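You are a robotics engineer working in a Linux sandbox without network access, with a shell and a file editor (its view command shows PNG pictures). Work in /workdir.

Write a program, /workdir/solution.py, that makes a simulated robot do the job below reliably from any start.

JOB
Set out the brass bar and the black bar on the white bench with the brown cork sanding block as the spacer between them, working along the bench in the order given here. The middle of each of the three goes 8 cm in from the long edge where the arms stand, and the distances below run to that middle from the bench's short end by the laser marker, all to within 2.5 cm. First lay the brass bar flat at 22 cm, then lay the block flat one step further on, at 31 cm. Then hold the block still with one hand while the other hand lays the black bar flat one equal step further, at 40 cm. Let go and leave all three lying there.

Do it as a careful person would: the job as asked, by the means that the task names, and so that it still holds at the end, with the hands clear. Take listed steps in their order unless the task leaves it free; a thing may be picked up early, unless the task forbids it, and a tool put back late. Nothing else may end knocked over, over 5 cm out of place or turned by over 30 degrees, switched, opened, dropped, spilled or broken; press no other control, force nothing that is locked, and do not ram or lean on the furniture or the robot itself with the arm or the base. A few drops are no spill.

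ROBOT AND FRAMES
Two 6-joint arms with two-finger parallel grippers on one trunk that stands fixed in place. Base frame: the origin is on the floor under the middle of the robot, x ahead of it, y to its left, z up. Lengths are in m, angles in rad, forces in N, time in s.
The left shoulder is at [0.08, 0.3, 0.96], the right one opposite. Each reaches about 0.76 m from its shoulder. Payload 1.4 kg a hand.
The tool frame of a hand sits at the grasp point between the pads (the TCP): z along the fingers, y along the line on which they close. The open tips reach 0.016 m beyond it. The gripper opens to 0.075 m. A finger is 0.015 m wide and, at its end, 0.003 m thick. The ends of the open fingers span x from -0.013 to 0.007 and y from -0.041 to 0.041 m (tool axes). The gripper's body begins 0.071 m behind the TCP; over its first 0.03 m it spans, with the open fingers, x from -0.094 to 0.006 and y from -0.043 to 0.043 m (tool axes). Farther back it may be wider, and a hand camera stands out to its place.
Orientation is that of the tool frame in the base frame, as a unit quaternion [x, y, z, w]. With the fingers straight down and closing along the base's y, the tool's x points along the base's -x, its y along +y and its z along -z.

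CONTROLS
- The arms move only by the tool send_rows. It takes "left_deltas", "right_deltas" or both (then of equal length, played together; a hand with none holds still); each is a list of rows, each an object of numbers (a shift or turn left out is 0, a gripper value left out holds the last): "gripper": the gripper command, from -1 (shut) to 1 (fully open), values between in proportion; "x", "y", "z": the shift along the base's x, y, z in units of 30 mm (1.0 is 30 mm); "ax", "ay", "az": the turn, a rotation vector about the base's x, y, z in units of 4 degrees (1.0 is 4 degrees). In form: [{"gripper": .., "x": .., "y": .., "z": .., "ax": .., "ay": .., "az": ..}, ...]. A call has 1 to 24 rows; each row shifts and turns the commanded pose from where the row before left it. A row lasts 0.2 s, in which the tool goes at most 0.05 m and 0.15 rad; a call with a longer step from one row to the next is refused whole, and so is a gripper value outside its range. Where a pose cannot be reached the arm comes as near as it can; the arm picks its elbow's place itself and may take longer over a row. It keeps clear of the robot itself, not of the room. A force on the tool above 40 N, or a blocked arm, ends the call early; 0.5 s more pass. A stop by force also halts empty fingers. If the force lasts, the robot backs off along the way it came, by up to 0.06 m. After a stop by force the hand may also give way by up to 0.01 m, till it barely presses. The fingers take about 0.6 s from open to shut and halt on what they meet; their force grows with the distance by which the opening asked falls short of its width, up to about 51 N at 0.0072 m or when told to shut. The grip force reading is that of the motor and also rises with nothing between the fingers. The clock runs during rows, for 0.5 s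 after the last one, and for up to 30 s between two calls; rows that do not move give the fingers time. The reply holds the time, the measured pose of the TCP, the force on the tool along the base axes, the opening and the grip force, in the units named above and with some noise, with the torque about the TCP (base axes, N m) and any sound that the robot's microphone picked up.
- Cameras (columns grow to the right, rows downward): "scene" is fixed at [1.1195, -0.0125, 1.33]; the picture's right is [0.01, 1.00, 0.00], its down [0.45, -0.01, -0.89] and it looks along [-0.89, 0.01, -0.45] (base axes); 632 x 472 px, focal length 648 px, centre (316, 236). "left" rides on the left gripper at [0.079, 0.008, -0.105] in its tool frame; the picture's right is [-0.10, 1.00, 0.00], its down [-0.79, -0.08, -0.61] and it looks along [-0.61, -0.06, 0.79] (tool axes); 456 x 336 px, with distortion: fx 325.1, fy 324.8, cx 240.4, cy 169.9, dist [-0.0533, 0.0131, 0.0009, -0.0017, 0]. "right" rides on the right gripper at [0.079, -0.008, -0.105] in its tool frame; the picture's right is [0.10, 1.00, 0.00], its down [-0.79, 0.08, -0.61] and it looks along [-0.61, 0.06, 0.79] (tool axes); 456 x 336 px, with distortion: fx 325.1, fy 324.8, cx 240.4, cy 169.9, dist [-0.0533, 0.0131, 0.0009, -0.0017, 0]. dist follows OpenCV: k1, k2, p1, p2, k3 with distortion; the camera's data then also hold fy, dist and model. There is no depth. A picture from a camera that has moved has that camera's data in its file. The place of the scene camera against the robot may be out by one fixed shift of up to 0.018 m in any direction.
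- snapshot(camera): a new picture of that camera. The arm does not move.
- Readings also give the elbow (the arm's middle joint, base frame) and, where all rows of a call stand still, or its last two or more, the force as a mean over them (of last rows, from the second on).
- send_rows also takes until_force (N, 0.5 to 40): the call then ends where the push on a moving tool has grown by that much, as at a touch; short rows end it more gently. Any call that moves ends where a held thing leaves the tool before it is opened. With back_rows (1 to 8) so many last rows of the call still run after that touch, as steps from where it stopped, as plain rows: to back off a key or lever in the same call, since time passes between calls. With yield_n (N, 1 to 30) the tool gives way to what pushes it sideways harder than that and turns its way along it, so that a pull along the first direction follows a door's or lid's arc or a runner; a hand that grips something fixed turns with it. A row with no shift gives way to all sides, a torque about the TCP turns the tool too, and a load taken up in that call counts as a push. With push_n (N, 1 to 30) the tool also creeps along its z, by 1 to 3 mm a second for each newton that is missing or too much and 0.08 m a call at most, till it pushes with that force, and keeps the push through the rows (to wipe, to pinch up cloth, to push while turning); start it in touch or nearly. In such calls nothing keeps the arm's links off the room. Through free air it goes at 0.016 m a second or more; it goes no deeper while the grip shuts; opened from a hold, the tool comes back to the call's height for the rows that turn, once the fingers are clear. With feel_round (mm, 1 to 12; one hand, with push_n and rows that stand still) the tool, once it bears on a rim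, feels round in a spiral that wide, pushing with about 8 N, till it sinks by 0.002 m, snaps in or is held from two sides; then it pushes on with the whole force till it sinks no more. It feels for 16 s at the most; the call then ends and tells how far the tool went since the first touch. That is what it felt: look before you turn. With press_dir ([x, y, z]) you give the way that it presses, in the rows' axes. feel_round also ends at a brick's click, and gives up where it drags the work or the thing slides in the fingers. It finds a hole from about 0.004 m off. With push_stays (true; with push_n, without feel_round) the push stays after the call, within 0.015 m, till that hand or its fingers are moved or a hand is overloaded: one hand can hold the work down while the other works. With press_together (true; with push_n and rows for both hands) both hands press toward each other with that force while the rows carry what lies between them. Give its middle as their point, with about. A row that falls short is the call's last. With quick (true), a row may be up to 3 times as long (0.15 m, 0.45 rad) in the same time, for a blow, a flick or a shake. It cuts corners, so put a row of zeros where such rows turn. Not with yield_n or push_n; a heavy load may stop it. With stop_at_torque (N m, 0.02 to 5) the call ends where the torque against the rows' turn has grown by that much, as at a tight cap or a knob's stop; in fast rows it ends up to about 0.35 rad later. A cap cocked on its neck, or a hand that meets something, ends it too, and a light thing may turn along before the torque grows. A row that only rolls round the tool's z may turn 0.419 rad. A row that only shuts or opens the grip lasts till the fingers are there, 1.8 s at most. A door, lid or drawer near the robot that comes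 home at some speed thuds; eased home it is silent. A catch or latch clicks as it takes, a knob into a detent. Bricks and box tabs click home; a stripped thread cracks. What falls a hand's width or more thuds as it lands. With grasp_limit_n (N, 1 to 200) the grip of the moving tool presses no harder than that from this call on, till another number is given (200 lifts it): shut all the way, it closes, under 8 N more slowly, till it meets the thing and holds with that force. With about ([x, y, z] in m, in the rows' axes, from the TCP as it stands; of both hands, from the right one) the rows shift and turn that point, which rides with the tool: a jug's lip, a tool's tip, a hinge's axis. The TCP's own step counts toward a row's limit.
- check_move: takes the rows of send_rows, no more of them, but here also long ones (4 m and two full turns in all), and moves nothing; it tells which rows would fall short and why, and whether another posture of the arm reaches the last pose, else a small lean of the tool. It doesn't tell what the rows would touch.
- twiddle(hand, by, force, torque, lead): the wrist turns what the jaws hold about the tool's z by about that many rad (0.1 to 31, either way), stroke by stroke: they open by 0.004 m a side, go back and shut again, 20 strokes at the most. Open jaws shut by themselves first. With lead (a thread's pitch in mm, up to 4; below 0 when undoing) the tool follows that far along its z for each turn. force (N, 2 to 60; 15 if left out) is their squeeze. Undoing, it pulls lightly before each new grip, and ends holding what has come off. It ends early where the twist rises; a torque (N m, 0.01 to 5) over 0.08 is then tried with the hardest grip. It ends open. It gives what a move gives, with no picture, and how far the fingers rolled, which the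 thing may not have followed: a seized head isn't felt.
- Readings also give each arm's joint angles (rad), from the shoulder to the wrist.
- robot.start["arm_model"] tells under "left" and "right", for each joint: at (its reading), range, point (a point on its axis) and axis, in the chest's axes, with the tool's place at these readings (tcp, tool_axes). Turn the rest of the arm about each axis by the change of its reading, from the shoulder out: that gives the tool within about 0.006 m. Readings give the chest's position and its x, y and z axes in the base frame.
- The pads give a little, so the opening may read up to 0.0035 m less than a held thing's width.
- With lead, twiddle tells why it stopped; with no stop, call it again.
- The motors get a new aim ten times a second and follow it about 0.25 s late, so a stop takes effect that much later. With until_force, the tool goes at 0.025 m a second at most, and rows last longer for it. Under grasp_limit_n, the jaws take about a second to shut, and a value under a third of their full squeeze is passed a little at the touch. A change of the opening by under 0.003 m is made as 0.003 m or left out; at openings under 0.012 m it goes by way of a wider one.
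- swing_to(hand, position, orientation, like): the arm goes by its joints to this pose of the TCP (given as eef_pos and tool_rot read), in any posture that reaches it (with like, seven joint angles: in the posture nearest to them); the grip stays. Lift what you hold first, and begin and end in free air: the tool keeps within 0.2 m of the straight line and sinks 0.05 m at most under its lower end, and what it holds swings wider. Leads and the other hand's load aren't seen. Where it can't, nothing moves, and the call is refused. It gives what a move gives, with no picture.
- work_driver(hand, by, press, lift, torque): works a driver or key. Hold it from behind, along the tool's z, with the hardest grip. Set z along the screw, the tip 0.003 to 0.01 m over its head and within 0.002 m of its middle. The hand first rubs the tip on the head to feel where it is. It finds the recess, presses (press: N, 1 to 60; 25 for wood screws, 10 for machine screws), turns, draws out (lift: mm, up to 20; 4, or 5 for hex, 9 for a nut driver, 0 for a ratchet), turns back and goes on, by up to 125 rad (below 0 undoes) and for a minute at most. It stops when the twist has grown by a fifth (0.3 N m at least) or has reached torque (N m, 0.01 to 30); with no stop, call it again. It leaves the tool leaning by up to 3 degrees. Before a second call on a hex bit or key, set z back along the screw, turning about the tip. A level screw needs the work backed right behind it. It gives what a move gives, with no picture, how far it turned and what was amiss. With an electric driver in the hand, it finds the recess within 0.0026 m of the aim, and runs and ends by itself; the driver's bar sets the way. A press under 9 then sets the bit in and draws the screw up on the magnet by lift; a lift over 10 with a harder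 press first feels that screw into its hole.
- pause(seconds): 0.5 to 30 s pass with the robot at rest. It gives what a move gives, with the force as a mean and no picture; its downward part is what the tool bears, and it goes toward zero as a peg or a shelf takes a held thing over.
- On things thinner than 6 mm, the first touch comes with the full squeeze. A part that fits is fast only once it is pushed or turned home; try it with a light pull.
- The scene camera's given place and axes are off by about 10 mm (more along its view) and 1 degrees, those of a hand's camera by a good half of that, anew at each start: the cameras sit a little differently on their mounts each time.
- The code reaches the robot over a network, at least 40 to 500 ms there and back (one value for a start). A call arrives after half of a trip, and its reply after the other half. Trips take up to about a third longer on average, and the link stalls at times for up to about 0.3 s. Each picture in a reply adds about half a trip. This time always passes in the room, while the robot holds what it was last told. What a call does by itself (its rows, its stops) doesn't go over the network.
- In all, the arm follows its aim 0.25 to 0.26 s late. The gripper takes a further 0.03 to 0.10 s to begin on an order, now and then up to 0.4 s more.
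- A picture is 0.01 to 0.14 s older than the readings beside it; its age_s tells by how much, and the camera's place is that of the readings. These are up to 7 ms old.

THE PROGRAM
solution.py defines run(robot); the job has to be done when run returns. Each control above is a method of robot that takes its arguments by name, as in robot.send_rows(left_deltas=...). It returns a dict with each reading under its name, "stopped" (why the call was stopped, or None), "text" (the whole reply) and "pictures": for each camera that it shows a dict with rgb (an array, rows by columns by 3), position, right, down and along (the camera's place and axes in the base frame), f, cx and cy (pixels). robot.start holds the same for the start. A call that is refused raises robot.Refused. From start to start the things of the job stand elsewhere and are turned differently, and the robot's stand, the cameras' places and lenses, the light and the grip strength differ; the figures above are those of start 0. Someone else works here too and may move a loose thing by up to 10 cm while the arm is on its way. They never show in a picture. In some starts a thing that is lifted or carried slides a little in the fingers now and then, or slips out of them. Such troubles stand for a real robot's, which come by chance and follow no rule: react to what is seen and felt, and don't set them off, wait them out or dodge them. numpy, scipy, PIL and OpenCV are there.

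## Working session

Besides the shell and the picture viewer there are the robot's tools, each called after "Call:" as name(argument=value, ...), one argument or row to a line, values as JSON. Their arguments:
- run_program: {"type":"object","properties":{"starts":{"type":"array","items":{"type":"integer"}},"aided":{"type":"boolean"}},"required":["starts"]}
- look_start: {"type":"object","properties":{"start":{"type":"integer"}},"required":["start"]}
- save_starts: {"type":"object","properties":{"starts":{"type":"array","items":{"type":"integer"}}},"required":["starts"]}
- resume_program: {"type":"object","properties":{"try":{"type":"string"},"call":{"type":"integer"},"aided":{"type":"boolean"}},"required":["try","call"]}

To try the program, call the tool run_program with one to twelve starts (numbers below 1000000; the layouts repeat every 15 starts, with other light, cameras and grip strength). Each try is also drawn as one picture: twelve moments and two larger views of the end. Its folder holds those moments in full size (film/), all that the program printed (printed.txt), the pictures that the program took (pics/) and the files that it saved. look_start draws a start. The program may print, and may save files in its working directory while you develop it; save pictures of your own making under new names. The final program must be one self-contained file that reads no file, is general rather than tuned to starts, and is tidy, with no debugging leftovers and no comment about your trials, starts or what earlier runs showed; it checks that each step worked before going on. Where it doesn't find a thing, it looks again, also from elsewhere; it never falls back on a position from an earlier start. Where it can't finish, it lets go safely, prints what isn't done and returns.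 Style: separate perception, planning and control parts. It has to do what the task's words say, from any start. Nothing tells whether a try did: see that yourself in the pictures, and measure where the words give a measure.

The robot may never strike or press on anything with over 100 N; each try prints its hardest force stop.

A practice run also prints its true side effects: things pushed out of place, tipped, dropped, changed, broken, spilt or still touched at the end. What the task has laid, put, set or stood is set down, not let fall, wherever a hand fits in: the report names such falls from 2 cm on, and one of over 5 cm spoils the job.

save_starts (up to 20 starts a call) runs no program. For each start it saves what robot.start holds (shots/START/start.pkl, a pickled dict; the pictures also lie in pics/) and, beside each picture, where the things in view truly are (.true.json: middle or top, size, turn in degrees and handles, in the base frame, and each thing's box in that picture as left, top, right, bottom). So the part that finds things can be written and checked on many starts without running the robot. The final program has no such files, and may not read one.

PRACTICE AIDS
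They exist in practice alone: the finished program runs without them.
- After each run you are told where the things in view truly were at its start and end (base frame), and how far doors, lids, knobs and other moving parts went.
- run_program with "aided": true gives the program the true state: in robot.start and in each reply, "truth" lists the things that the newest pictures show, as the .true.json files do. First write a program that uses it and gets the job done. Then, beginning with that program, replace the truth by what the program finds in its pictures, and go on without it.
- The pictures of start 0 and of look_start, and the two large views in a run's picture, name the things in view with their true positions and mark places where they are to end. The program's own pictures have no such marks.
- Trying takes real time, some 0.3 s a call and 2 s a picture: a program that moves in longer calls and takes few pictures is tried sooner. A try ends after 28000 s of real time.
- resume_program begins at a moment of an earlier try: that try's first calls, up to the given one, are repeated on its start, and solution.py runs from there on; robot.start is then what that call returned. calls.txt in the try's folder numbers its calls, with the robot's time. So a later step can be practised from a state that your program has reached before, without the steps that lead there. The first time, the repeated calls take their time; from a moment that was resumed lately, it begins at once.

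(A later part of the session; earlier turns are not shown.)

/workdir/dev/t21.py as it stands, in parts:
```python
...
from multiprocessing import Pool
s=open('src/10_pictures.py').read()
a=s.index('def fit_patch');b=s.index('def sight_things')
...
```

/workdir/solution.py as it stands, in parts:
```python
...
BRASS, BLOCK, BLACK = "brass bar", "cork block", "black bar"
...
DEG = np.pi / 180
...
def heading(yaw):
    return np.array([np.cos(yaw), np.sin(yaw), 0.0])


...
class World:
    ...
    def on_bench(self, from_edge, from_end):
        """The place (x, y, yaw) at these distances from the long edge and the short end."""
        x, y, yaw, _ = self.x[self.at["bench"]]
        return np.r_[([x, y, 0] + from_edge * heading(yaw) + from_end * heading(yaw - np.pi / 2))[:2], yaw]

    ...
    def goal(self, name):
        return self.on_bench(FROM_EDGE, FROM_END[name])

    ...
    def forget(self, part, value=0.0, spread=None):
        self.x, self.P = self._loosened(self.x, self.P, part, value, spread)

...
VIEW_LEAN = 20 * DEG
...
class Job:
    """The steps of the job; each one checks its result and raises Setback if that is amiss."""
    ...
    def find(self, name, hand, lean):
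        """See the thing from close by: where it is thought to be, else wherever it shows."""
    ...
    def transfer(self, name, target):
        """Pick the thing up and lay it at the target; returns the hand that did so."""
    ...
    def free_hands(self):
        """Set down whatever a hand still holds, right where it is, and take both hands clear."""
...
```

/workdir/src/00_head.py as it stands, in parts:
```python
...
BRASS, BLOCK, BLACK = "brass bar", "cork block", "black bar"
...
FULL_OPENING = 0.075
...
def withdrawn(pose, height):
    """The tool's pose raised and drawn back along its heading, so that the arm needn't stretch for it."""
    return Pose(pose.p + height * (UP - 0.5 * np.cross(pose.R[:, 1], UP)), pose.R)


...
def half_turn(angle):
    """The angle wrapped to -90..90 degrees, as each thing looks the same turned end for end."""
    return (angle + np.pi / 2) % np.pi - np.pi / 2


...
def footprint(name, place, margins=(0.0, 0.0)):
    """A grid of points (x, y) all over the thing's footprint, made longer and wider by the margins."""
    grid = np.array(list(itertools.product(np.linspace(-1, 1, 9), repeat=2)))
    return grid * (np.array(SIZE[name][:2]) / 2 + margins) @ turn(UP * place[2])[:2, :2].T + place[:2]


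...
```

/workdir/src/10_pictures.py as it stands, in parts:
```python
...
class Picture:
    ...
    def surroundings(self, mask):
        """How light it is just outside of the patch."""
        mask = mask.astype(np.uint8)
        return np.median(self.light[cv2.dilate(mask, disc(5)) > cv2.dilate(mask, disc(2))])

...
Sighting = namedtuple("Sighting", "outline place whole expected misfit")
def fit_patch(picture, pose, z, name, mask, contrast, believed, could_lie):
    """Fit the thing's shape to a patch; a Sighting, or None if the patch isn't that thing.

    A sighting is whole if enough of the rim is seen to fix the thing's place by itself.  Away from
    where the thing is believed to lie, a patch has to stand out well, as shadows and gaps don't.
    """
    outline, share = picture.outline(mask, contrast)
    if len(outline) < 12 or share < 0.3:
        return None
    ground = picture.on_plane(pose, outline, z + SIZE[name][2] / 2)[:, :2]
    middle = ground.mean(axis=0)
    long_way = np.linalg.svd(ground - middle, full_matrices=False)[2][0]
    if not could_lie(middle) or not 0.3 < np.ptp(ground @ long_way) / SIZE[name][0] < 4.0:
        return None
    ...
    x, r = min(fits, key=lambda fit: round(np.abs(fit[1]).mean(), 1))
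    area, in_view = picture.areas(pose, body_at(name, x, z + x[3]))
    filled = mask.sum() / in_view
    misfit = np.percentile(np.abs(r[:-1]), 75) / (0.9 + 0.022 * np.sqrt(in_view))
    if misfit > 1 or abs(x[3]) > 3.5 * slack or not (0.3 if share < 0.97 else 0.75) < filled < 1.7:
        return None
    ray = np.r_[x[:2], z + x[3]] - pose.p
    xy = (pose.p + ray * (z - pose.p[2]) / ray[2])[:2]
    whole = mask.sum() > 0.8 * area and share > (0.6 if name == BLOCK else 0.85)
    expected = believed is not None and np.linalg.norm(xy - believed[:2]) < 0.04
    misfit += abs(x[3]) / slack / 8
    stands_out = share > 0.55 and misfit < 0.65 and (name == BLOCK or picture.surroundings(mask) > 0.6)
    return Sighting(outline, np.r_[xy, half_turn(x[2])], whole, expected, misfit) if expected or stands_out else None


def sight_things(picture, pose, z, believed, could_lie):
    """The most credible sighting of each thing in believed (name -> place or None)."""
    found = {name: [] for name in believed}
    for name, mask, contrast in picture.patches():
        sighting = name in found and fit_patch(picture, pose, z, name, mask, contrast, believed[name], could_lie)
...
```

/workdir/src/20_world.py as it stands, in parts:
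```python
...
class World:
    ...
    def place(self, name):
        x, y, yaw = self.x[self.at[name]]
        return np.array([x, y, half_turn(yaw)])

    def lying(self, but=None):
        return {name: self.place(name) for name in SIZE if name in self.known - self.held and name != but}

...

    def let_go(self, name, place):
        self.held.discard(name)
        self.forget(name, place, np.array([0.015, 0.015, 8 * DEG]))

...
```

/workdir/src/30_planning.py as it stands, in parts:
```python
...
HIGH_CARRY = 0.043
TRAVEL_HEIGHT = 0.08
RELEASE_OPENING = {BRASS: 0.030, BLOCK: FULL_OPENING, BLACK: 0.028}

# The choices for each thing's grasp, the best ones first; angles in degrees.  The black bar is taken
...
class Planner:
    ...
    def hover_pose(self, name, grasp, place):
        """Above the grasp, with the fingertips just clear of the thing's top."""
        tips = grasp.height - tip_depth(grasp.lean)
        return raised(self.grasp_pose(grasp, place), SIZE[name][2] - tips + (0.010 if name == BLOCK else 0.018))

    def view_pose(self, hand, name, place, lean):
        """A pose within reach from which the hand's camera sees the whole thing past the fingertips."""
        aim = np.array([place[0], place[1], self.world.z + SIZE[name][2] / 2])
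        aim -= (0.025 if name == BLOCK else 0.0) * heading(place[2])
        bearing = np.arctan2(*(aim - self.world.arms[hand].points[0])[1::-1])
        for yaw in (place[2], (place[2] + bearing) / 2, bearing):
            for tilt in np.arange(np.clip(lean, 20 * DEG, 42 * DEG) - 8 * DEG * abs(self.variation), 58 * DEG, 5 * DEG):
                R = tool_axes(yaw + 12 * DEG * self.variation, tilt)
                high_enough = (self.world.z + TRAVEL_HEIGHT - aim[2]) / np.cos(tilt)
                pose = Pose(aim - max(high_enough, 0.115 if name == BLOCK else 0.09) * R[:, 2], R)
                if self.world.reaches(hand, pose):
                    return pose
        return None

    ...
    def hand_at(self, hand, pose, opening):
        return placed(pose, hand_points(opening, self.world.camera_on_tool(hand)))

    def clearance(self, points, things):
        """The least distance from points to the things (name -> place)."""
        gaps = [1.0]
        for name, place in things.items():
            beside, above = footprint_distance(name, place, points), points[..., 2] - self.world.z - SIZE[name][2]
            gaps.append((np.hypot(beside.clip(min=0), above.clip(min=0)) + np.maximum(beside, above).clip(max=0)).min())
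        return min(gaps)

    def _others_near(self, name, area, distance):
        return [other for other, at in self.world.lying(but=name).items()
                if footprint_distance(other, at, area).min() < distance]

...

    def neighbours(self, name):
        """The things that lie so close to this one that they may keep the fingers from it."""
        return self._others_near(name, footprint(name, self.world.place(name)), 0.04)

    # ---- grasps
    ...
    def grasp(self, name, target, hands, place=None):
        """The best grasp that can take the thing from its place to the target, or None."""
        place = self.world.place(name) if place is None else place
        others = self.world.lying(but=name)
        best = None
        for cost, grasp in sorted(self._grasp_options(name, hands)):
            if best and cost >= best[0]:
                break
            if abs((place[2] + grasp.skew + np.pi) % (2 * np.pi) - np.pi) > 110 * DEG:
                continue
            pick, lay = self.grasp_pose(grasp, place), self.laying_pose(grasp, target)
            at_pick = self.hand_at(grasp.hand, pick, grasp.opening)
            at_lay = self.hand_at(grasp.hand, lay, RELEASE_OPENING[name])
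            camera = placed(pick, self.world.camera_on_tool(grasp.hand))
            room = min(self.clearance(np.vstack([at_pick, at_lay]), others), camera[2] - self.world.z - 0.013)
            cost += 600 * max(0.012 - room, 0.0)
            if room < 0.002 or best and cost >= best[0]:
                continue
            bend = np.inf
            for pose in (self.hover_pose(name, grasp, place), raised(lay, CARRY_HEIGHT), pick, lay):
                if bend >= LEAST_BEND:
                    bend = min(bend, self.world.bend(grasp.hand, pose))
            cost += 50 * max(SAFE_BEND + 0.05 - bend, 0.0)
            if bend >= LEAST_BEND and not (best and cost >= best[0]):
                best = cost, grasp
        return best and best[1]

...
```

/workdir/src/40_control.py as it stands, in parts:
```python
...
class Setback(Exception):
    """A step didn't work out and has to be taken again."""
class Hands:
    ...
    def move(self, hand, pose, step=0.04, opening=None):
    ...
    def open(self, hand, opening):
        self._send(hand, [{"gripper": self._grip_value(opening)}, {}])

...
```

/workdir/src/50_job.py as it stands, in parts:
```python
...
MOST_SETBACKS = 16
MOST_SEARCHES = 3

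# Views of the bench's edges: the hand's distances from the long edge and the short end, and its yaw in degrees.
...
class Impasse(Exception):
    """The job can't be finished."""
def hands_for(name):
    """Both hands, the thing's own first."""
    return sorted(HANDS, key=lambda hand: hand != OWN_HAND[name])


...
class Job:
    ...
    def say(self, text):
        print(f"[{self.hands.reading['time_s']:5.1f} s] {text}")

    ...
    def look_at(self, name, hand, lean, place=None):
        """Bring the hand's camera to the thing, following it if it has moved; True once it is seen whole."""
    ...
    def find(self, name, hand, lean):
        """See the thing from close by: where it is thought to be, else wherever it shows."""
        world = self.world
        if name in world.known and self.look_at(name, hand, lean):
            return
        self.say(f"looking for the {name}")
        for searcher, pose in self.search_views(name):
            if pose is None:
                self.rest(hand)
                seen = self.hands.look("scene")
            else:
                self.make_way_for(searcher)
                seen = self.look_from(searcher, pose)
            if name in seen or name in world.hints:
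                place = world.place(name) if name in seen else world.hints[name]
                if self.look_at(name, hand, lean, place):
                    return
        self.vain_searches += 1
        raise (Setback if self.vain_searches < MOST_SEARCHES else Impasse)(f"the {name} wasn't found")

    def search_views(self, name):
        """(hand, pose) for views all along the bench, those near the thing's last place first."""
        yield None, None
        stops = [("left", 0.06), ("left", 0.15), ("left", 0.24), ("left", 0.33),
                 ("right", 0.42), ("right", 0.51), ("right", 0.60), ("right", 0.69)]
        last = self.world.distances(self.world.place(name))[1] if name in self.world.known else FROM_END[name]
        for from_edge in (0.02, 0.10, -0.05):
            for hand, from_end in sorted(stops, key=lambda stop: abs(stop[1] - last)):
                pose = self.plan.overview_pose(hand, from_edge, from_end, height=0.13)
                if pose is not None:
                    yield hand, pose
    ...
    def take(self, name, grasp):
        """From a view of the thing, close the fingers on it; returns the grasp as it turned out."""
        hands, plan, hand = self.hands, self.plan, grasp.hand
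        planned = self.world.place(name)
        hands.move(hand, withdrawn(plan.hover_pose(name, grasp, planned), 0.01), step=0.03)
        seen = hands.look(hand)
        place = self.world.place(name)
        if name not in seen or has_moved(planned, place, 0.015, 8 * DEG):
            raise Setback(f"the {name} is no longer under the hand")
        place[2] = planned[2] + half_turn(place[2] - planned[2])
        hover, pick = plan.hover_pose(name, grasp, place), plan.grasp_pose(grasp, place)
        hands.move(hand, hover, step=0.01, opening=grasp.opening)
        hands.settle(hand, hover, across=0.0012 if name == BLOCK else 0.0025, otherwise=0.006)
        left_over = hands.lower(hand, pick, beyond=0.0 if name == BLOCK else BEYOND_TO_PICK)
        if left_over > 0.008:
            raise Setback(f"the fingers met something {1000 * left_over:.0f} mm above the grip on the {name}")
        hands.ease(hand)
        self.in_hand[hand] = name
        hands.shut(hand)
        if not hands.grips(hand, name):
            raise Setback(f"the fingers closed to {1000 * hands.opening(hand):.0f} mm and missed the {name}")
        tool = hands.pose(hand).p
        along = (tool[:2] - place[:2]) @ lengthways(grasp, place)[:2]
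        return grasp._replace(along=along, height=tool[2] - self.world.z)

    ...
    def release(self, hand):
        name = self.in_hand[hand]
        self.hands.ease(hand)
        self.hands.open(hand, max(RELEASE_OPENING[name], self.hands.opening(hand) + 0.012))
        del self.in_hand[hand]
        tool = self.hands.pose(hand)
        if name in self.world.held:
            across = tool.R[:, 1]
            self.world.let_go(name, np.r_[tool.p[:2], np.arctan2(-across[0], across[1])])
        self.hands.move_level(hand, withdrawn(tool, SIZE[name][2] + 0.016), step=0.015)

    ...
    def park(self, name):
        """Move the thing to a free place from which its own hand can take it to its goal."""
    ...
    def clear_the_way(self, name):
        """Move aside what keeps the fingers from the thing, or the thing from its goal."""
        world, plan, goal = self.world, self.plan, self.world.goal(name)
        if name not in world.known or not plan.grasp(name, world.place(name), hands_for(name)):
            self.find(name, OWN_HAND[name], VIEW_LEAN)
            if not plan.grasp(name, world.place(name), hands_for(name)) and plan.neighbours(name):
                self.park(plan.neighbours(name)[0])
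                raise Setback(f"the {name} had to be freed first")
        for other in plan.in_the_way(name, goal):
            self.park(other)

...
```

```bash
cd /workdir; python3 - <<'E'
import pickle,numpy as np
R=pickle.load(open('dev/cands.pkl','rb'))
f='share %.2f area %.2f filled %.2f misfit %.2f surr %.2f err %.3f %.0f exp %d px %d'
print('false ones')
for x in R:
    if (x[9]>0.03 or x[10]>12) and (x[11] or (x[4]>0.42 and x[7]<0.75 and x[8]>0.45)): print(x[0],x[1],x[2],x[3],f%x[4:])
print('true crowded')
for x in R:
    if x[9]<0.03 and x[5]>0.8 and (x[4]<0.58 or x[8]<0.62) and x[3]!='cork block': print(x[0],x[1],x[2],x[3],f%x[4:])
E
```

```text
false ones
013_start0 23 scene black bar share 0.51 area 0.37 filled 0.37 misfit 0.44 surr 0.66 err 0.253 90 exp 0 px 339
013_start0 23 scene black bar share 0.51 area 0.33 filled 0.33 misfit 0.23 surr 0.73 err 0.167 76 exp 0 px 373
013_start0 49 scene black bar share 0.52 area 0.36 filled 0.36 misfit 0.20 surr 0.74 err 0.168 76 exp 0 px 368
013_start0 78 scene black bar share 0.51 area 0.32 filled 0.32 misfit 0.21 surr 0.68 err 0.167 76 exp 0 px 350
013_start11 20 scene black bar share 0.54 area 0.37 filled 0.56 misfit 0.47 surr 0.52 err 0.290 76 exp 0 px 681
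013_start11 23 scene black bar share 0.52 area 0.31 filled 0.53 misfit 0.52 surr 0.52 err 0.290 76 exp 0 px 681
013_start11 46 scene black bar share 0.52 area 0.31 filled 0.52 misfit 0.51 surr 0.52 err 0.289 76 exp 0 px 677
013_start11 49 scene black bar share 0.52 area 0.31 filled 0.53 misfit 0.51 surr 0.52 err 0.289 76 exp 0 px 684
013_start11 75 scene black bar share 0.52 area 0.30 filled 0.53 misfit 0.54 surr 0.52 err 0.289 76 exp 0 px 682
013_start11 81 scene black bar share 0.52 area 0.30 filled 0.52 misfit 0.54 surr 0.53 err 0.290 76 exp 0 px 673
013_start11 94 left brass bar share 0.48 area 0.19 filled 0.58 misfit 0.49 surr 0.52 err 0.494 51 exp 0 px 57
013_start11 117 scene black bar share 0.54 area 0.38 filled 0.57 misfit 0.47 surr 0.52 err 0.319 76 exp 0 px 687
013_start12 95 left black bar share 0.51 area 0.27 filled 0.33 misfit 0.65 surr 0.60 err 0.182 44 exp 0 px 50
013_start12 130 left black bar share 0.56 area 0.06 filled 0.75 misfit 0.26 surr 0.95 err 0.077 89 exp 0 px 112
013_start12 130 left black bar share 0.58 area 0.05 filled 0.54 misfit 0.23 surr 0.92 err 0.077 88 exp 0 px 79
013_start14 5 left brass bar share 0.93 area 1.31 filled 1.31 misfit 0.62 surr 1.04 err 0.048 1 exp 1 px 427
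013_start14 18 right cork block share 0.45 area 0.34 filled 0.81 misfit 0.24 surr 0.75 err 0.050 2 exp 0 px 1023
013_start14 71 right black bar share 1.00 area 1.09 filled 1.09 misfit 0.63 surr 0.71 err 0.050 1 exp 1 px 1421
013_start14 71 right black bar share 1.00 area 0.92 filled 0.92 misfit 0.53 surr 0.67 err 0.050 1 exp 1 px 1177
013_start5 5 left black bar share 0.43 area 0.25 filled 0.31 misfit 0.16 surr 0.50 err 0.224 69 exp 0 px 67
013_start5 107 scene black bar share 0.47 area 0.60 filled 0.60 misfit 0.59 surr 0.68 err 0.179 88 exp 0 px 167
013_start6 18 scene black bar share 0.57 area 0.50 filled 0.50 misfit 0.55 surr 0.48 err 0.156 13 exp 0 px 312
013_start6 21 scene black bar share 0.58 area 0.49 filled 0.49 misfit 0.64 surr 0.48 err 0.156 13 exp 0 px 308
013_start6 43 scene black bar share 0.59 area 0.50 filled 0.50 misfit 0.58 surr 0.48 err 0.156 13 exp 0 px 310
013_start6 50 scene black bar share 0.59 area 0.47 filled 0.47 misfit 0.67 surr 0.48 err 0.156 13 exp 0 px 301
013_start6 72 scene black bar share 0.59 area 0.52 filled 0.52 misfit 0.67 surr 0.48 err 0.157 13 exp 0 px 314
013_start6 78 scene black bar share 0.54 area 0.50 filled 0.50 misfit 0.46 surr 0.46 err 0.156 13 exp 0 px 315
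013_start6 114 scene black bar share 0.58 area 0.50 filled 0.50 misfit 0.66 surr 0.48 err 0.303 16 exp 0 px 308
014_start1 77 scene black bar share 0.52 area 0.25 filled 0.60 misfit 0.29 surr 0.53 err 0.232 10 exp 0 px 128
014_start10 20 scene brass bar share 0.52 area 0.09 filled 0.31 misfit 0.16 surr 0.94 err 0.523 31 exp 0 px 105
014_start13 44 left brass bar share 0.76 area 0.52 filled 0.54 misfit 0.33 surr 0.64 err 0.041 2 exp 0 px 2006
014_start13 51 scene black bar share 0.55 area 0.14 filled 0.42 misfit 0.61 surr 0.47 err 0.256 13 exp 0 px 159
014_start13 66 scene black bar share 0.56 area 0.15 filled 0.42 misfit 0.58 surr 0.47 err 0.256 13 exp 0 px 159
014_start13 69 scene black bar share 0.56 area 0.20 filled 0.47 misfit 0.58 surr 0.47 err 0.250 13 exp 0 px 160
014_start13 90 scene black bar share 0.56 area 0.15 filled 0.43 misfit 0.55 surr 0.47 err 0.256 13 exp 0 px 159
014_start13 159 scene black bar share 0.56 area 0.14 filled 0.41 misfit 0.30 surr 0.47 err 0.307 13 exp 0 px 157
014_start2 13 left black bar share 0.46 area 0.33 filled 0.38 misfit 0.31 surr 0.80 err 0.297 86 exp 0 px 111
014_start4 31 scene black bar share 0.49 area 0.09 filled 0.58 misfit 0.30 surr 0.48 err 0.248 75 exp 0 px 96
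014_start4 52 scene black bar share 0.50 area 0.09 filled 0.59 misfit 0.54 surr 0.48 err 0.251 74 exp 0 px 98
014_start4 81 scene black bar share 0.50 area 0.08 filled 0.58 misfit 0.29 surr 0.49 err 0.244 75 exp 0 px 95
014_start7 114 right cork block share 0.45 area 0.03 filled 0.93 misfit 0.40 surr 0.99 err 0.061 2 exp 0 px 3611
014_start7 114 right brass bar share 0.54 area 0.07 filled 0.83 misfit 0.56 surr 0.73 err 0.040 2 exp 1 px 810
014_start7 136 right black bar share 1.00 area 1.07 filled 1.07 misfit 0.65 surr 0.73 err 0.034 1 exp 1 px 1176
014_start7 136 right black bar share 0.99 area 0.91 filled 0.91 misfit 0.44 surr 0.72 err 0.034 1 exp 1 px 965
014_start9 2 left brass bar share 1.00 area 1.26 filled 1.26 misfit 0.63 surr 0.92 err 0.032 4 exp 0 px 549
015_start101 13 left black bar share 0.72 area 0.45 filled 0.57 misfit 0.54 surr 0.99 err 0.039 0 exp 1 px 244
015_start102 106 scene black bar share 0.51 area 0.37 filled 0.49 misfit 0.46 surr 0.46 err 0.211 14 exp 0 px 209
015_start102 106 scene black bar share 0.50 area 0.22 filled 0.34 misfit 0.24 surr 0.46 err 0.203 15 exp 0 px 170
015_start102 142 right black bar share 0.42 area 0.42 filled 0.66 misfit 0.68 surr 0.72 err 0.333 26 exp 0 px 161
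015_start102 144 scene black bar share 0.46 area 0.23 filled 0.36 misfit 0.25 surr 0.45 err 0.335 14 exp 0 px 169
015_start103 97 right black bar share 0.46 area 0.15 filled 0.34 misfit 0.74 surr 0.53 err 0.258 89 exp 0 px 123
015_start104 5 left brass bar share 1.00 area 1.24 filled 1.24 misfit 0.68 surr 1.00 err 0.047 1 exp 0 px 384
015_start104 7 left brass bar share 0.95 area 1.21 filled 1.21 misfit 0.63 surr 1.00 err 0.040 3 exp 1 px 459
015_start104 18 right cork block share 0.48 area 0.27 filled 0.67 misfit 0.31 surr 0.75 err 0.063 89 exp 0 px 852
015_start104 76 right black bar share 1.00 area 1.08 filled 1.08 misfit 0.70 surr 0.70 err 0.050 1 exp 1 px 1426
015_start104 76 right black bar share 1.00 area 0.94 filled 0.94 misfit 0.61 surr 0.68 err 0.049 1 exp 1 px 1220
015_start104 77 scene brass bar share 0.51 area 0.62 filled 0.81 misfit 0.72 surr 0.67 err 0.457 66 exp 0 px 131
015_start104 118 scene brass bar share 0.56 area 0.46 filled 0.78 misfit 0.65 surr 0.80 err 0.462 67 exp 0 px 141
015_start105 52 scene black bar share 0.50 area 0.52 filled 0.52 misfit 0.48 surr 0.70 err 0.242 90 exp 0 px 410
015_start105 78 scene black bar share 0.51 area 0.53 filled 0.53 misfit 0.56 surr 0.70 err 0.240 89 exp 0 px 406
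015_start105 148 right black bar share 0.64 area 0.19 filled 0.41 misfit 0.53 surr 0.83 err 0.341 29 exp 0 px 90
015_start106 84 right brass bar share 0.52 area 0.23 filled 0.53 misfit 0.53 surr 0.63 err 0.511 36 exp 0 px 99
015_start106 112 left black bar share 0.58 area 0.27 filled 0.78 misfit 0.13 surr 0.94 err 0.032 2 exp 1 px 529
015_start107 13 left brass bar share 0.49 area 0.37 filled 0.37 misfit 0.52 surr 0.68 err 0.578 87 exp 0 px 139
015_start107 77 right cork block share 0.50 area 0.00 filled 0.71 misfit 0.43 surr 0.97 err 0.015 19 exp 1 px 414
015_start22 5 left black bar share 0.91 area 0.25 filled 0.42 misfit 0.59 surr 0.56 err 0.246 83 exp 0 px 51
015_start22 18 right cork block share 0.35 area 0.33 filled 0.46 misfit 0.14 surr 0.73 err 0.036 2 exp 1 px 1293
015_start28 42 left cork block share 0.66 area 0.51 filled 0.51 misfit 0.13 surr 0.69 err 0.036 90 exp 0 px 4399
017_start214 30 left brass bar share 0.63 area 0.32 filled 0.57 misfit 0.43 surr 0.75 err 0.496 55 exp 0 px 55
017_start214 30 left black bar share 0.49 area 0.45 filled 0.64 misfit 0.40 surr 0.82 err 0.255 71 exp 0 px 81
017_start214 53 right black bar share 0.60 area 0.70 filled 0.70 misfit 0.64 surr 0.67 err 0.224 14 exp 0 px 184
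017_start215 81 scene brass bar share 0.48 area 0.16 filled 0.76 misfit 0.52 surr 0.51 err 0.436 88 exp 0 px 179
true crowded
013_start11 20 scene brass bar share 0.53 area 1.15 filled 1.15 misfit 0.14 surr 1.00 err 0.007 0 exp 1 px 365
013_start11 23 scene brass bar share 0.52 area 1.05 filled 1.05 misfit 0.08 surr 0.87 err 0.009 0 exp 1 px 334
013_start11 115 right black bar share 1.00 area 0.93 filled 0.93 misfit 0.19 surr 0.61 err 0.007 0 exp 0 px 1670
014_start10 25 scene brass bar share 0.56 area 1.15 filled 1.15 misfit 0.12 surr 0.75 err 0.005 0 exp 1 px 483
014_start2 20 scene brass bar share 0.53 area 0.98 filled 0.98 misfit 0.11 surr 0.96 err 0.007 1 exp 1 px 342
014_start2 23 scene brass bar share 0.52 area 0.96 filled 0.96 misfit 0.09 surr 0.80 err 0.007 1 exp 1 px 332
015_start101 46 left brass bar share 1.00 area 1.06 filled 1.06 misfit 0.07 surr 0.61 err 0.005 0 exp 0 px 2203
015_start101 112 right black bar share 1.00 area 0.93 filled 0.93 misfit 0.17 surr 0.62 err 0.002 0 exp 0 px 1783
015_start102 25 left brass bar share 0.86 area 1.08 filled 1.08 misfit 0.25 surr 0.61 err 0.007 0 exp 0 px 1171
015_start102 30 left brass bar share 0.86 area 1.08 filled 1.08 misfit 0.18 surr 0.58 err 0.006 0 exp 1 px 1674
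015_start105 25 left brass bar share 0.89 area 1.08 filled 1.08 misfit 0.19 surr 0.58 err 0.008 0 exp 0 px 1348
017_start214 38 left brass bar share 0.71 area 1.06 filled 1.06 misfit 0.27 surr 0.60 err 0.006 1 exp 1 px 2040
017_start214 40 left brass bar share 0.55 area 1.00 filled 1.00 misfit 0.16 surr 0.69 err 0.005 0 exp 1 px 614
017_start214 88 left brass bar share 0.71 area 1.07 filled 1.07 misfit 0.23 surr 0.62 err 0.005 1 exp 1 px 1987
017_start214 138 left brass bar share 0.52 area 0.96 filled 0.96 misfit 0.19 surr 0.66 err 0.004 0 exp 1 px 868
017_start214 188 left brass bar share 0.73 area 1.06 filled 1.06 misfit 0.24 surr 0.62 err 0.005 1 exp 1 px 2014
017_start214 190 left brass bar share 0.56 area 1.01 filled 1.01 misfit 0.18 surr 0.69 err 0.004 0 exp 1 px 631
```

```bash
cd /workdir; python3 - <<'E'
def sub(f,a,b):
    s=open(f).read(); assert s.count(a)==1,(f,a,s.count(a)); open(f,'w').write(s.replace(a,b))
sub('src/10_pictures.py','''    whole = mask.sum() > 0.8 * area and share > (0.6 if name == BLOCK else 0.85)
    expected = believed is not None and np.linalg.norm(xy - believed[:2]) < 0.04
    misfit += abs(x[3]) / slack / 8
    stands_out = share > 0.55 and misfit < 0.65 and (name == BLOCK or picture.surroundings(mask) > 0.6)
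    return Sighting(outline, np.r_[xy, half_turn(x[2])], whole, expected, misfit) if expected or stands_out else None
''','''    misfit += abs(x[3]) / slack / 8
    close_fit = misfit < 0.45
    whole = mask.sum() > 0.8 * area and share > (0.45 if close_fit else 0.85)
    expected = believed is not None and np.linalg.norm(xy - believed[:2]) < 0.04
    stands_out = share > 0.55 and misfit < 0.65 and (name == BLOCK or picture.surroundings(mask) > 0.6)
    if expected or stands_out or whole and close_fit:
        return Sighting(outline, np.r_[xy, half_turn(x[2])], whole, expected, misfit)
    return None
''')
sub('src/10_pictures.py','''    A sighting is whole if enough of the rim is seen to fix the thing's place by itself.  Away from
    where the thing is believed to lie, a patch has to stand out well, as shadows and gaps don't.
''','''    A sighting is whole if enough of the thing is seen to fix its place by itself.  Away from where
    the thing is believed to lie, a patch has to fit closely or stand out, as shadows and gaps don't.
''')
sub('src/20_world.py','''    def let_go(self, name, place):
        self.held.discard(name)
''','''    def suppose(self, name, place):
        """Take the thing to lie about there, until a picture tells more."""
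        self.held.discard(name)
        self.known.add(name)
''')
sub('src/30_planning.py','''    def view_pose(self, hand, name, place, lean):
''','''    def last_look_pose(self, name, grasp, place):
        """Just above the hover pose, or higher where the wide open fingers would come near another thing."""
        hover = self.hover_pose(name, grasp, place)
        low = withdrawn(hover, 0.01)
        room = self.clearance(self.hand_at(grasp.hand, low, FULL_OPENING), self.world.lying(but=name))
        return low if room > 0.02 else withdrawn(hover, 0.025)

    def view_pose(self, hand, name, place, lean):
''')
sub('src/30_planning.py','if room < 0.002 or best','if room < LEAST_ROOM or best')
sub('src/30_planning.py','''TRAVEL_HEIGHT = 0.08
''','''TRAVEL_HEIGHT = 0.08
LEAST_ROOM = 0.004
''')
sub('src/30_planning.py','''    def neighbours(self, name):
        """The things that lie so close to this one that they may keep the fingers from it."""
        return self._others_near(name, footprint(name, self.world.place(name)), 0.04)
''','''    def neighbours(self, name, place):
        """The things so close to this place that they may keep the fingers from it, or hide it."""
        return self._others_near(name, footprint(name, place), 0.04)
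''')
sub('src/50_job.py','''            if not plan.grasp(name, world.place(name), hands_for(name)) and plan.neighbours(name):
                self.park(plan.neighbours(name)[0])
''','''            neighbours = plan.neighbours(name, world.place(name))
            if neighbours and not plan.grasp(name, world.place(name), hands_for(name)):
                self.park(neighbours[0])
''')
sub('src/50_job.py','''        hands.move(hand, withdrawn(plan.hover_pose(name, grasp, planned), 0.01), step=0.03)
''','''        hands.move(hand, plan.last_look_pose(name, grasp, planned), step=0.03)
''')
sub('src/50_job.py','''        hands.move(hand, hover, step=0.01, opening=grasp.opening)
''','''        if grasp.opening < FULL_OPENING:
            hands.open(hand, grasp.opening)
        hands.move(hand, hover, step=0.01)
''')
sub('src/50_job.py','''        self.say(f"looking for the {name}")
        for searcher, pose in self.search_views(name):
''','''        self.say(f"looking for the {name}")
        glimpses = []
        for searcher, pose in self.search_views(name):
''')
sub('src/50_job.py','''                if self.look_at(name, hand, lean, place):
                    return
        self.vain_searches += 1
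        raise (Setback if self.vain_searches < MOST_SEARCHES else Impasse)(f"the {name} wasn't found")
''','''                if self.look_at(name, hand, lean, place):
                    return
                if BLOCK in self.plan.neighbours(name, place):
                    glimpses.append(place)
            if len(glimpses) == MOST_GLIMPSES:
                break
        self.vain_searches += 1
        if self.vain_searches == MOST_SEARCHES:
            raise Impasse(f"the {name} wasn't found")
        if glimpses:
            self.say(f"the {name} may be half hidden by the block")
            world.suppose(name, np.median(glimpses, axis=0))
            self.park(BLOCK)
        raise Setback(f"the {name} hasn't been seen clearly yet")
''')
sub('src/50_job.py','''MOST_SEARCHES = 3
''','''MOST_SEARCHES = 4
MOST_GLIMPSES = 4
''')
s=open('src/50_job.py').read().replace('.let_go(','.suppose(');open('src/50_job.py','w').write(s)
E
grep -n "let_go\|suppose" src/*.py dev/harness.py; dev/build.sh; export OMP_NUM_THREADS=1 OPENBLAS_NUM_THREADS=1; python3 dev/t8.py 017_start214 | sed -n 8,30p | cut -c1-200
```

```text
src/20_world.py:109:    def suppose(self, name, place):
src/50_job.py:134:            world.suppose(name, np.median(glimpses, axis=0))
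src/50_job.py:203:            self.world.suppose(name, np.r_[tool.p[:2], np.arctan2(-across[0], across[1])])
src/50_job.py:223:        self.world.suppose(name, target)
src/50_job.py:274:        world.suppose(BLACK, world.goal(BLACK))
18 right 0.04 [0.351 0.39  0.401 0.872] [7, 3] cork  [6. 0. 0.] 1 []
20 scene 0.10 [0.351 0.391 0.359 0.872] [8, 4] brass [5. 1. 0.] 1 | cork  [6. 1. 0.] 1 | black [ 5. -3.  0.] 1 []
22 left 0.09 [0.351 0.391 0.381 0.873] [8, 5] cork  [5. 1. 0.] 1 | brass [5. 2. 0.] 1 []
23 scene 0.13 [0.351 0.391 0.385 0.873] [9, 6] brass [4. 2. 0.] 1 | cork  [5. 2. 0.] 1 | black [ 5. -2.  1.] 1 []
25 left 0.22 [0.35  0.391 0.439 0.873] [9, 7] cork  [5. 2. 1.] 0 | brass [2. 6. 2.] 1 []
28 scene 0.27 [0.35  0.391 0.482 0.873] [10, 8] brass [4. 2. 1.] 1 | cork  [5. 3. 2.] 1 | black [ 5. -1.  1.] 1 []
30 left 0.10 [0.35  0.391 0.424 0.873] [10, 8] cork  [5. 3. 1.] 1 | brass [4. 2. 1.] 0 []
32 scene 0.10 [0.35  0.391 0.429 0.873] [11, 9] brass [4. 2. 1.] 1 | cork  [5. 3. 1.] 1 | black [ 5. -0.  1.] 1 []
34 left 0.07 [0.35  0.391 0.436 0.873] [11, 9] cork  [4. 3. 1.] 1 | brass [4. 3. 1.] 1 []
36 left 0.08 [0.35  0.391 0.461 0.872] [12, 10] cork  [4. 4. 1.] 1 | brass [4. 3. 1.] 1 []
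38 left 0.08 [0.35  0.391 0.475 0.872] [12, 10] cork  [4. 4. 1.] 1 | brass [4. 3. 1.] 1 []
40 left 0.06 [0.35  0.391 0.519 0.872] [13, 10] cork  [4. 4. 1.] 1 | brass [4. 3. 1.] 1 []
42 left 0.12 [0.35  0.391 0.511 0.872] [13, 10] brass [4. 3. 1.] 0 | cork  [4. 3. 1.] 1 | black [ 5. -0.  1.] 0 []
44 left 0.04 [0.35  0.391 0.516 0.872] [14, 11] brass [4. 3. 1.] 0 []
46 left 0.07 [0.35  0.391 0.514 0.872] [14, 11] cork  [4. 4. 1.] 1 | brass [4. 3. 1.] 1 []
48 left 0.09 [0.35  0.391 0.548 0.872] [15, 11] brass [4. 3. 1.] 0 []
51 right 0.08 [0.35  0.391 0.526 0.872] [16, 11] cork  [4. 3. 1.] 0 | black [5. 0. 1.] 1 []
53 right 0.06 [0.35  0.391 0.519 0.872] [17, 11] black [ 6. -0.  1.] 1 []
55 right 0.03 [0.35  0.391 0.471 0.872] [18, 11]  []
57 right 0.03 [0.35  0.391 0.418 0.872] [19, 11]  []
60 left 0.05 [0.35  0.391 0.421 0.872] [19, 12] cork  [4. 3. 1.] 1 | brass [4. 3. 1.] 1 []
62 left 0.08 [0.35  0.391 0.412 0.872] [19, 12] cork  [4. 3. 1.] 1 | brass [4. 3. 1.] 1 []
64 left 0.05 [0.35  0.391 0.43  0.872] [19, 12] cork  [4. 3. 1.] 1 | black [5. 0. 1.] 0 []
```

```bash
cd /workdir; cat > dev/scen.py <<'E'


# ---------------- dev scenarios
SCEN=['brass_by_block','black_by_block','block_by_brass','brass_by_block','black_by_block','brass_at_end']
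_lay0=Job.lay
_state={}
def _beside(place,rng,side,mover):
    """place of mover so that block and bar are side by side with a small gap"""
    gap=rng.uniform(-0.001,0.008);ang=rng.uniform(-18,18)*DEG;along=rng.uniform(-0.035,0.035)
    d=0.031+0.0065+gap+0.035*abs(np.sin(ang))
    yaw=place[2]+ang
    byaw=yaw if mover==BLOCK else place[2]
    p=place[:2]+along*heading(byaw)[:2]+side*d*heading(byaw+np.pi/2)[:2]
    print('SCEN gap %.0f ang %.0f along %.0f side %d'%(gap*1000,ang/DEG,along*1000,side))
    return np.r_[p,yaw]
def _force(self,name,target):
    w=self.plan.in_the_way;self.plan.in_the_way=lambda *a:[]
    try:self.transfer(name,target)
    finally:del self.plan.in_the_way
    self.free_hands()
def lay(self,name):
    W=self.world
    if 'kind' not in _state:
        seed=int(abs(self.hands.robot.start['pictures']['scene']['position'][0])*1e4)+int(abs(self.hands.robot.start['left_eef_pos'][0])*1e4)
        _state['rng']=np.random.default_rng(seed);_state['kind']=SCEN[_state['rng'].integers(len(SCEN))];print('SCEN',_state['kind'])
    rng,kind=_state['rng'],_state['kind']
    if 'done' not in _state:
        if kind in('brass_by_block','brass_at_end') and name==BRASS:
            old=W.place(BLOCK)
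            if kind=='brass_by_block':
                if 'moved' not in _state:
                    _force(self,BRASS,W.on_bench(0.15,0.10));_state['moved']=1
                self.find(BRASS,'left',VIEW_LEAN)
                b=W.place(BRASS);_force(self,BLOCK,_beside(b,rng,-1,BLOCK))
            else:
                if 'moved' not in _state:
                    _force(self,BRASS,W.on_bench(0.09,0.14));_state['moved']=1
                self.find(BRASS,'left',VIEW_LEAN)
                b=W.place(BRASS);_force(self,BLOCK,b+[0.092+rng.uniform(0,0.006),rng.uniform(-0.025,0.025),0])
            W.forget(BRASS,b+[0.02,0.06,0.1],np.array([0.003,0.003,DEG]));_state['done']=1;self.say('SCEN set')
            return
        if kind=='black_by_block' and name==BLOCK:
            if 'old' not in _state:_state['old']=W.place(BLACK) if BLACK in W.known else W.on_bench(0.2,0.55)
            if 'moved' not in _state:
                if BLACK not in W.known:self.find(BLACK,'right',VIEW_LEAN)
                _force(self,BLACK,_beside(W.goal(BLOCK),rng,-1,BLACK));_state['moved']=1
            _force(self,BLOCK,W.goal(BLOCK));self.laid.append(BLOCK)
            W.forget(BLACK,_state['old'],np.array([0.003,0.003,DEG]));_state['done']=1;self.say('SCEN set')
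            return
        if kind=='block_by_brass' and name==BLACK:
            old=W.place(BLOCK)
            _force(self,BLOCK,_beside(W.place(BRASS),rng,-1,BLOCK))
            W.forget(BLOCK,old,np.array([0.003,0.003,DEG]));_state['done']=1;self.say('SCEN set')
            return
    _lay0(self,name)
Job.lay=lay
E
cat > dev/build.sh <<'E'
#!/bin/bash
cd /workdir
case "$1" in
 final) cat src/*.py > solution.py;;
 scen) cat src/*.py dev/harness.py dev/scen.py > solution.py;;
 *) cat src/*.py dev/harness.py > solution.py;;
esac
python3 -m py_compile solution.py && rm -rf __pycache__
E
dev/build.sh scen
```

```text
(no output)
```

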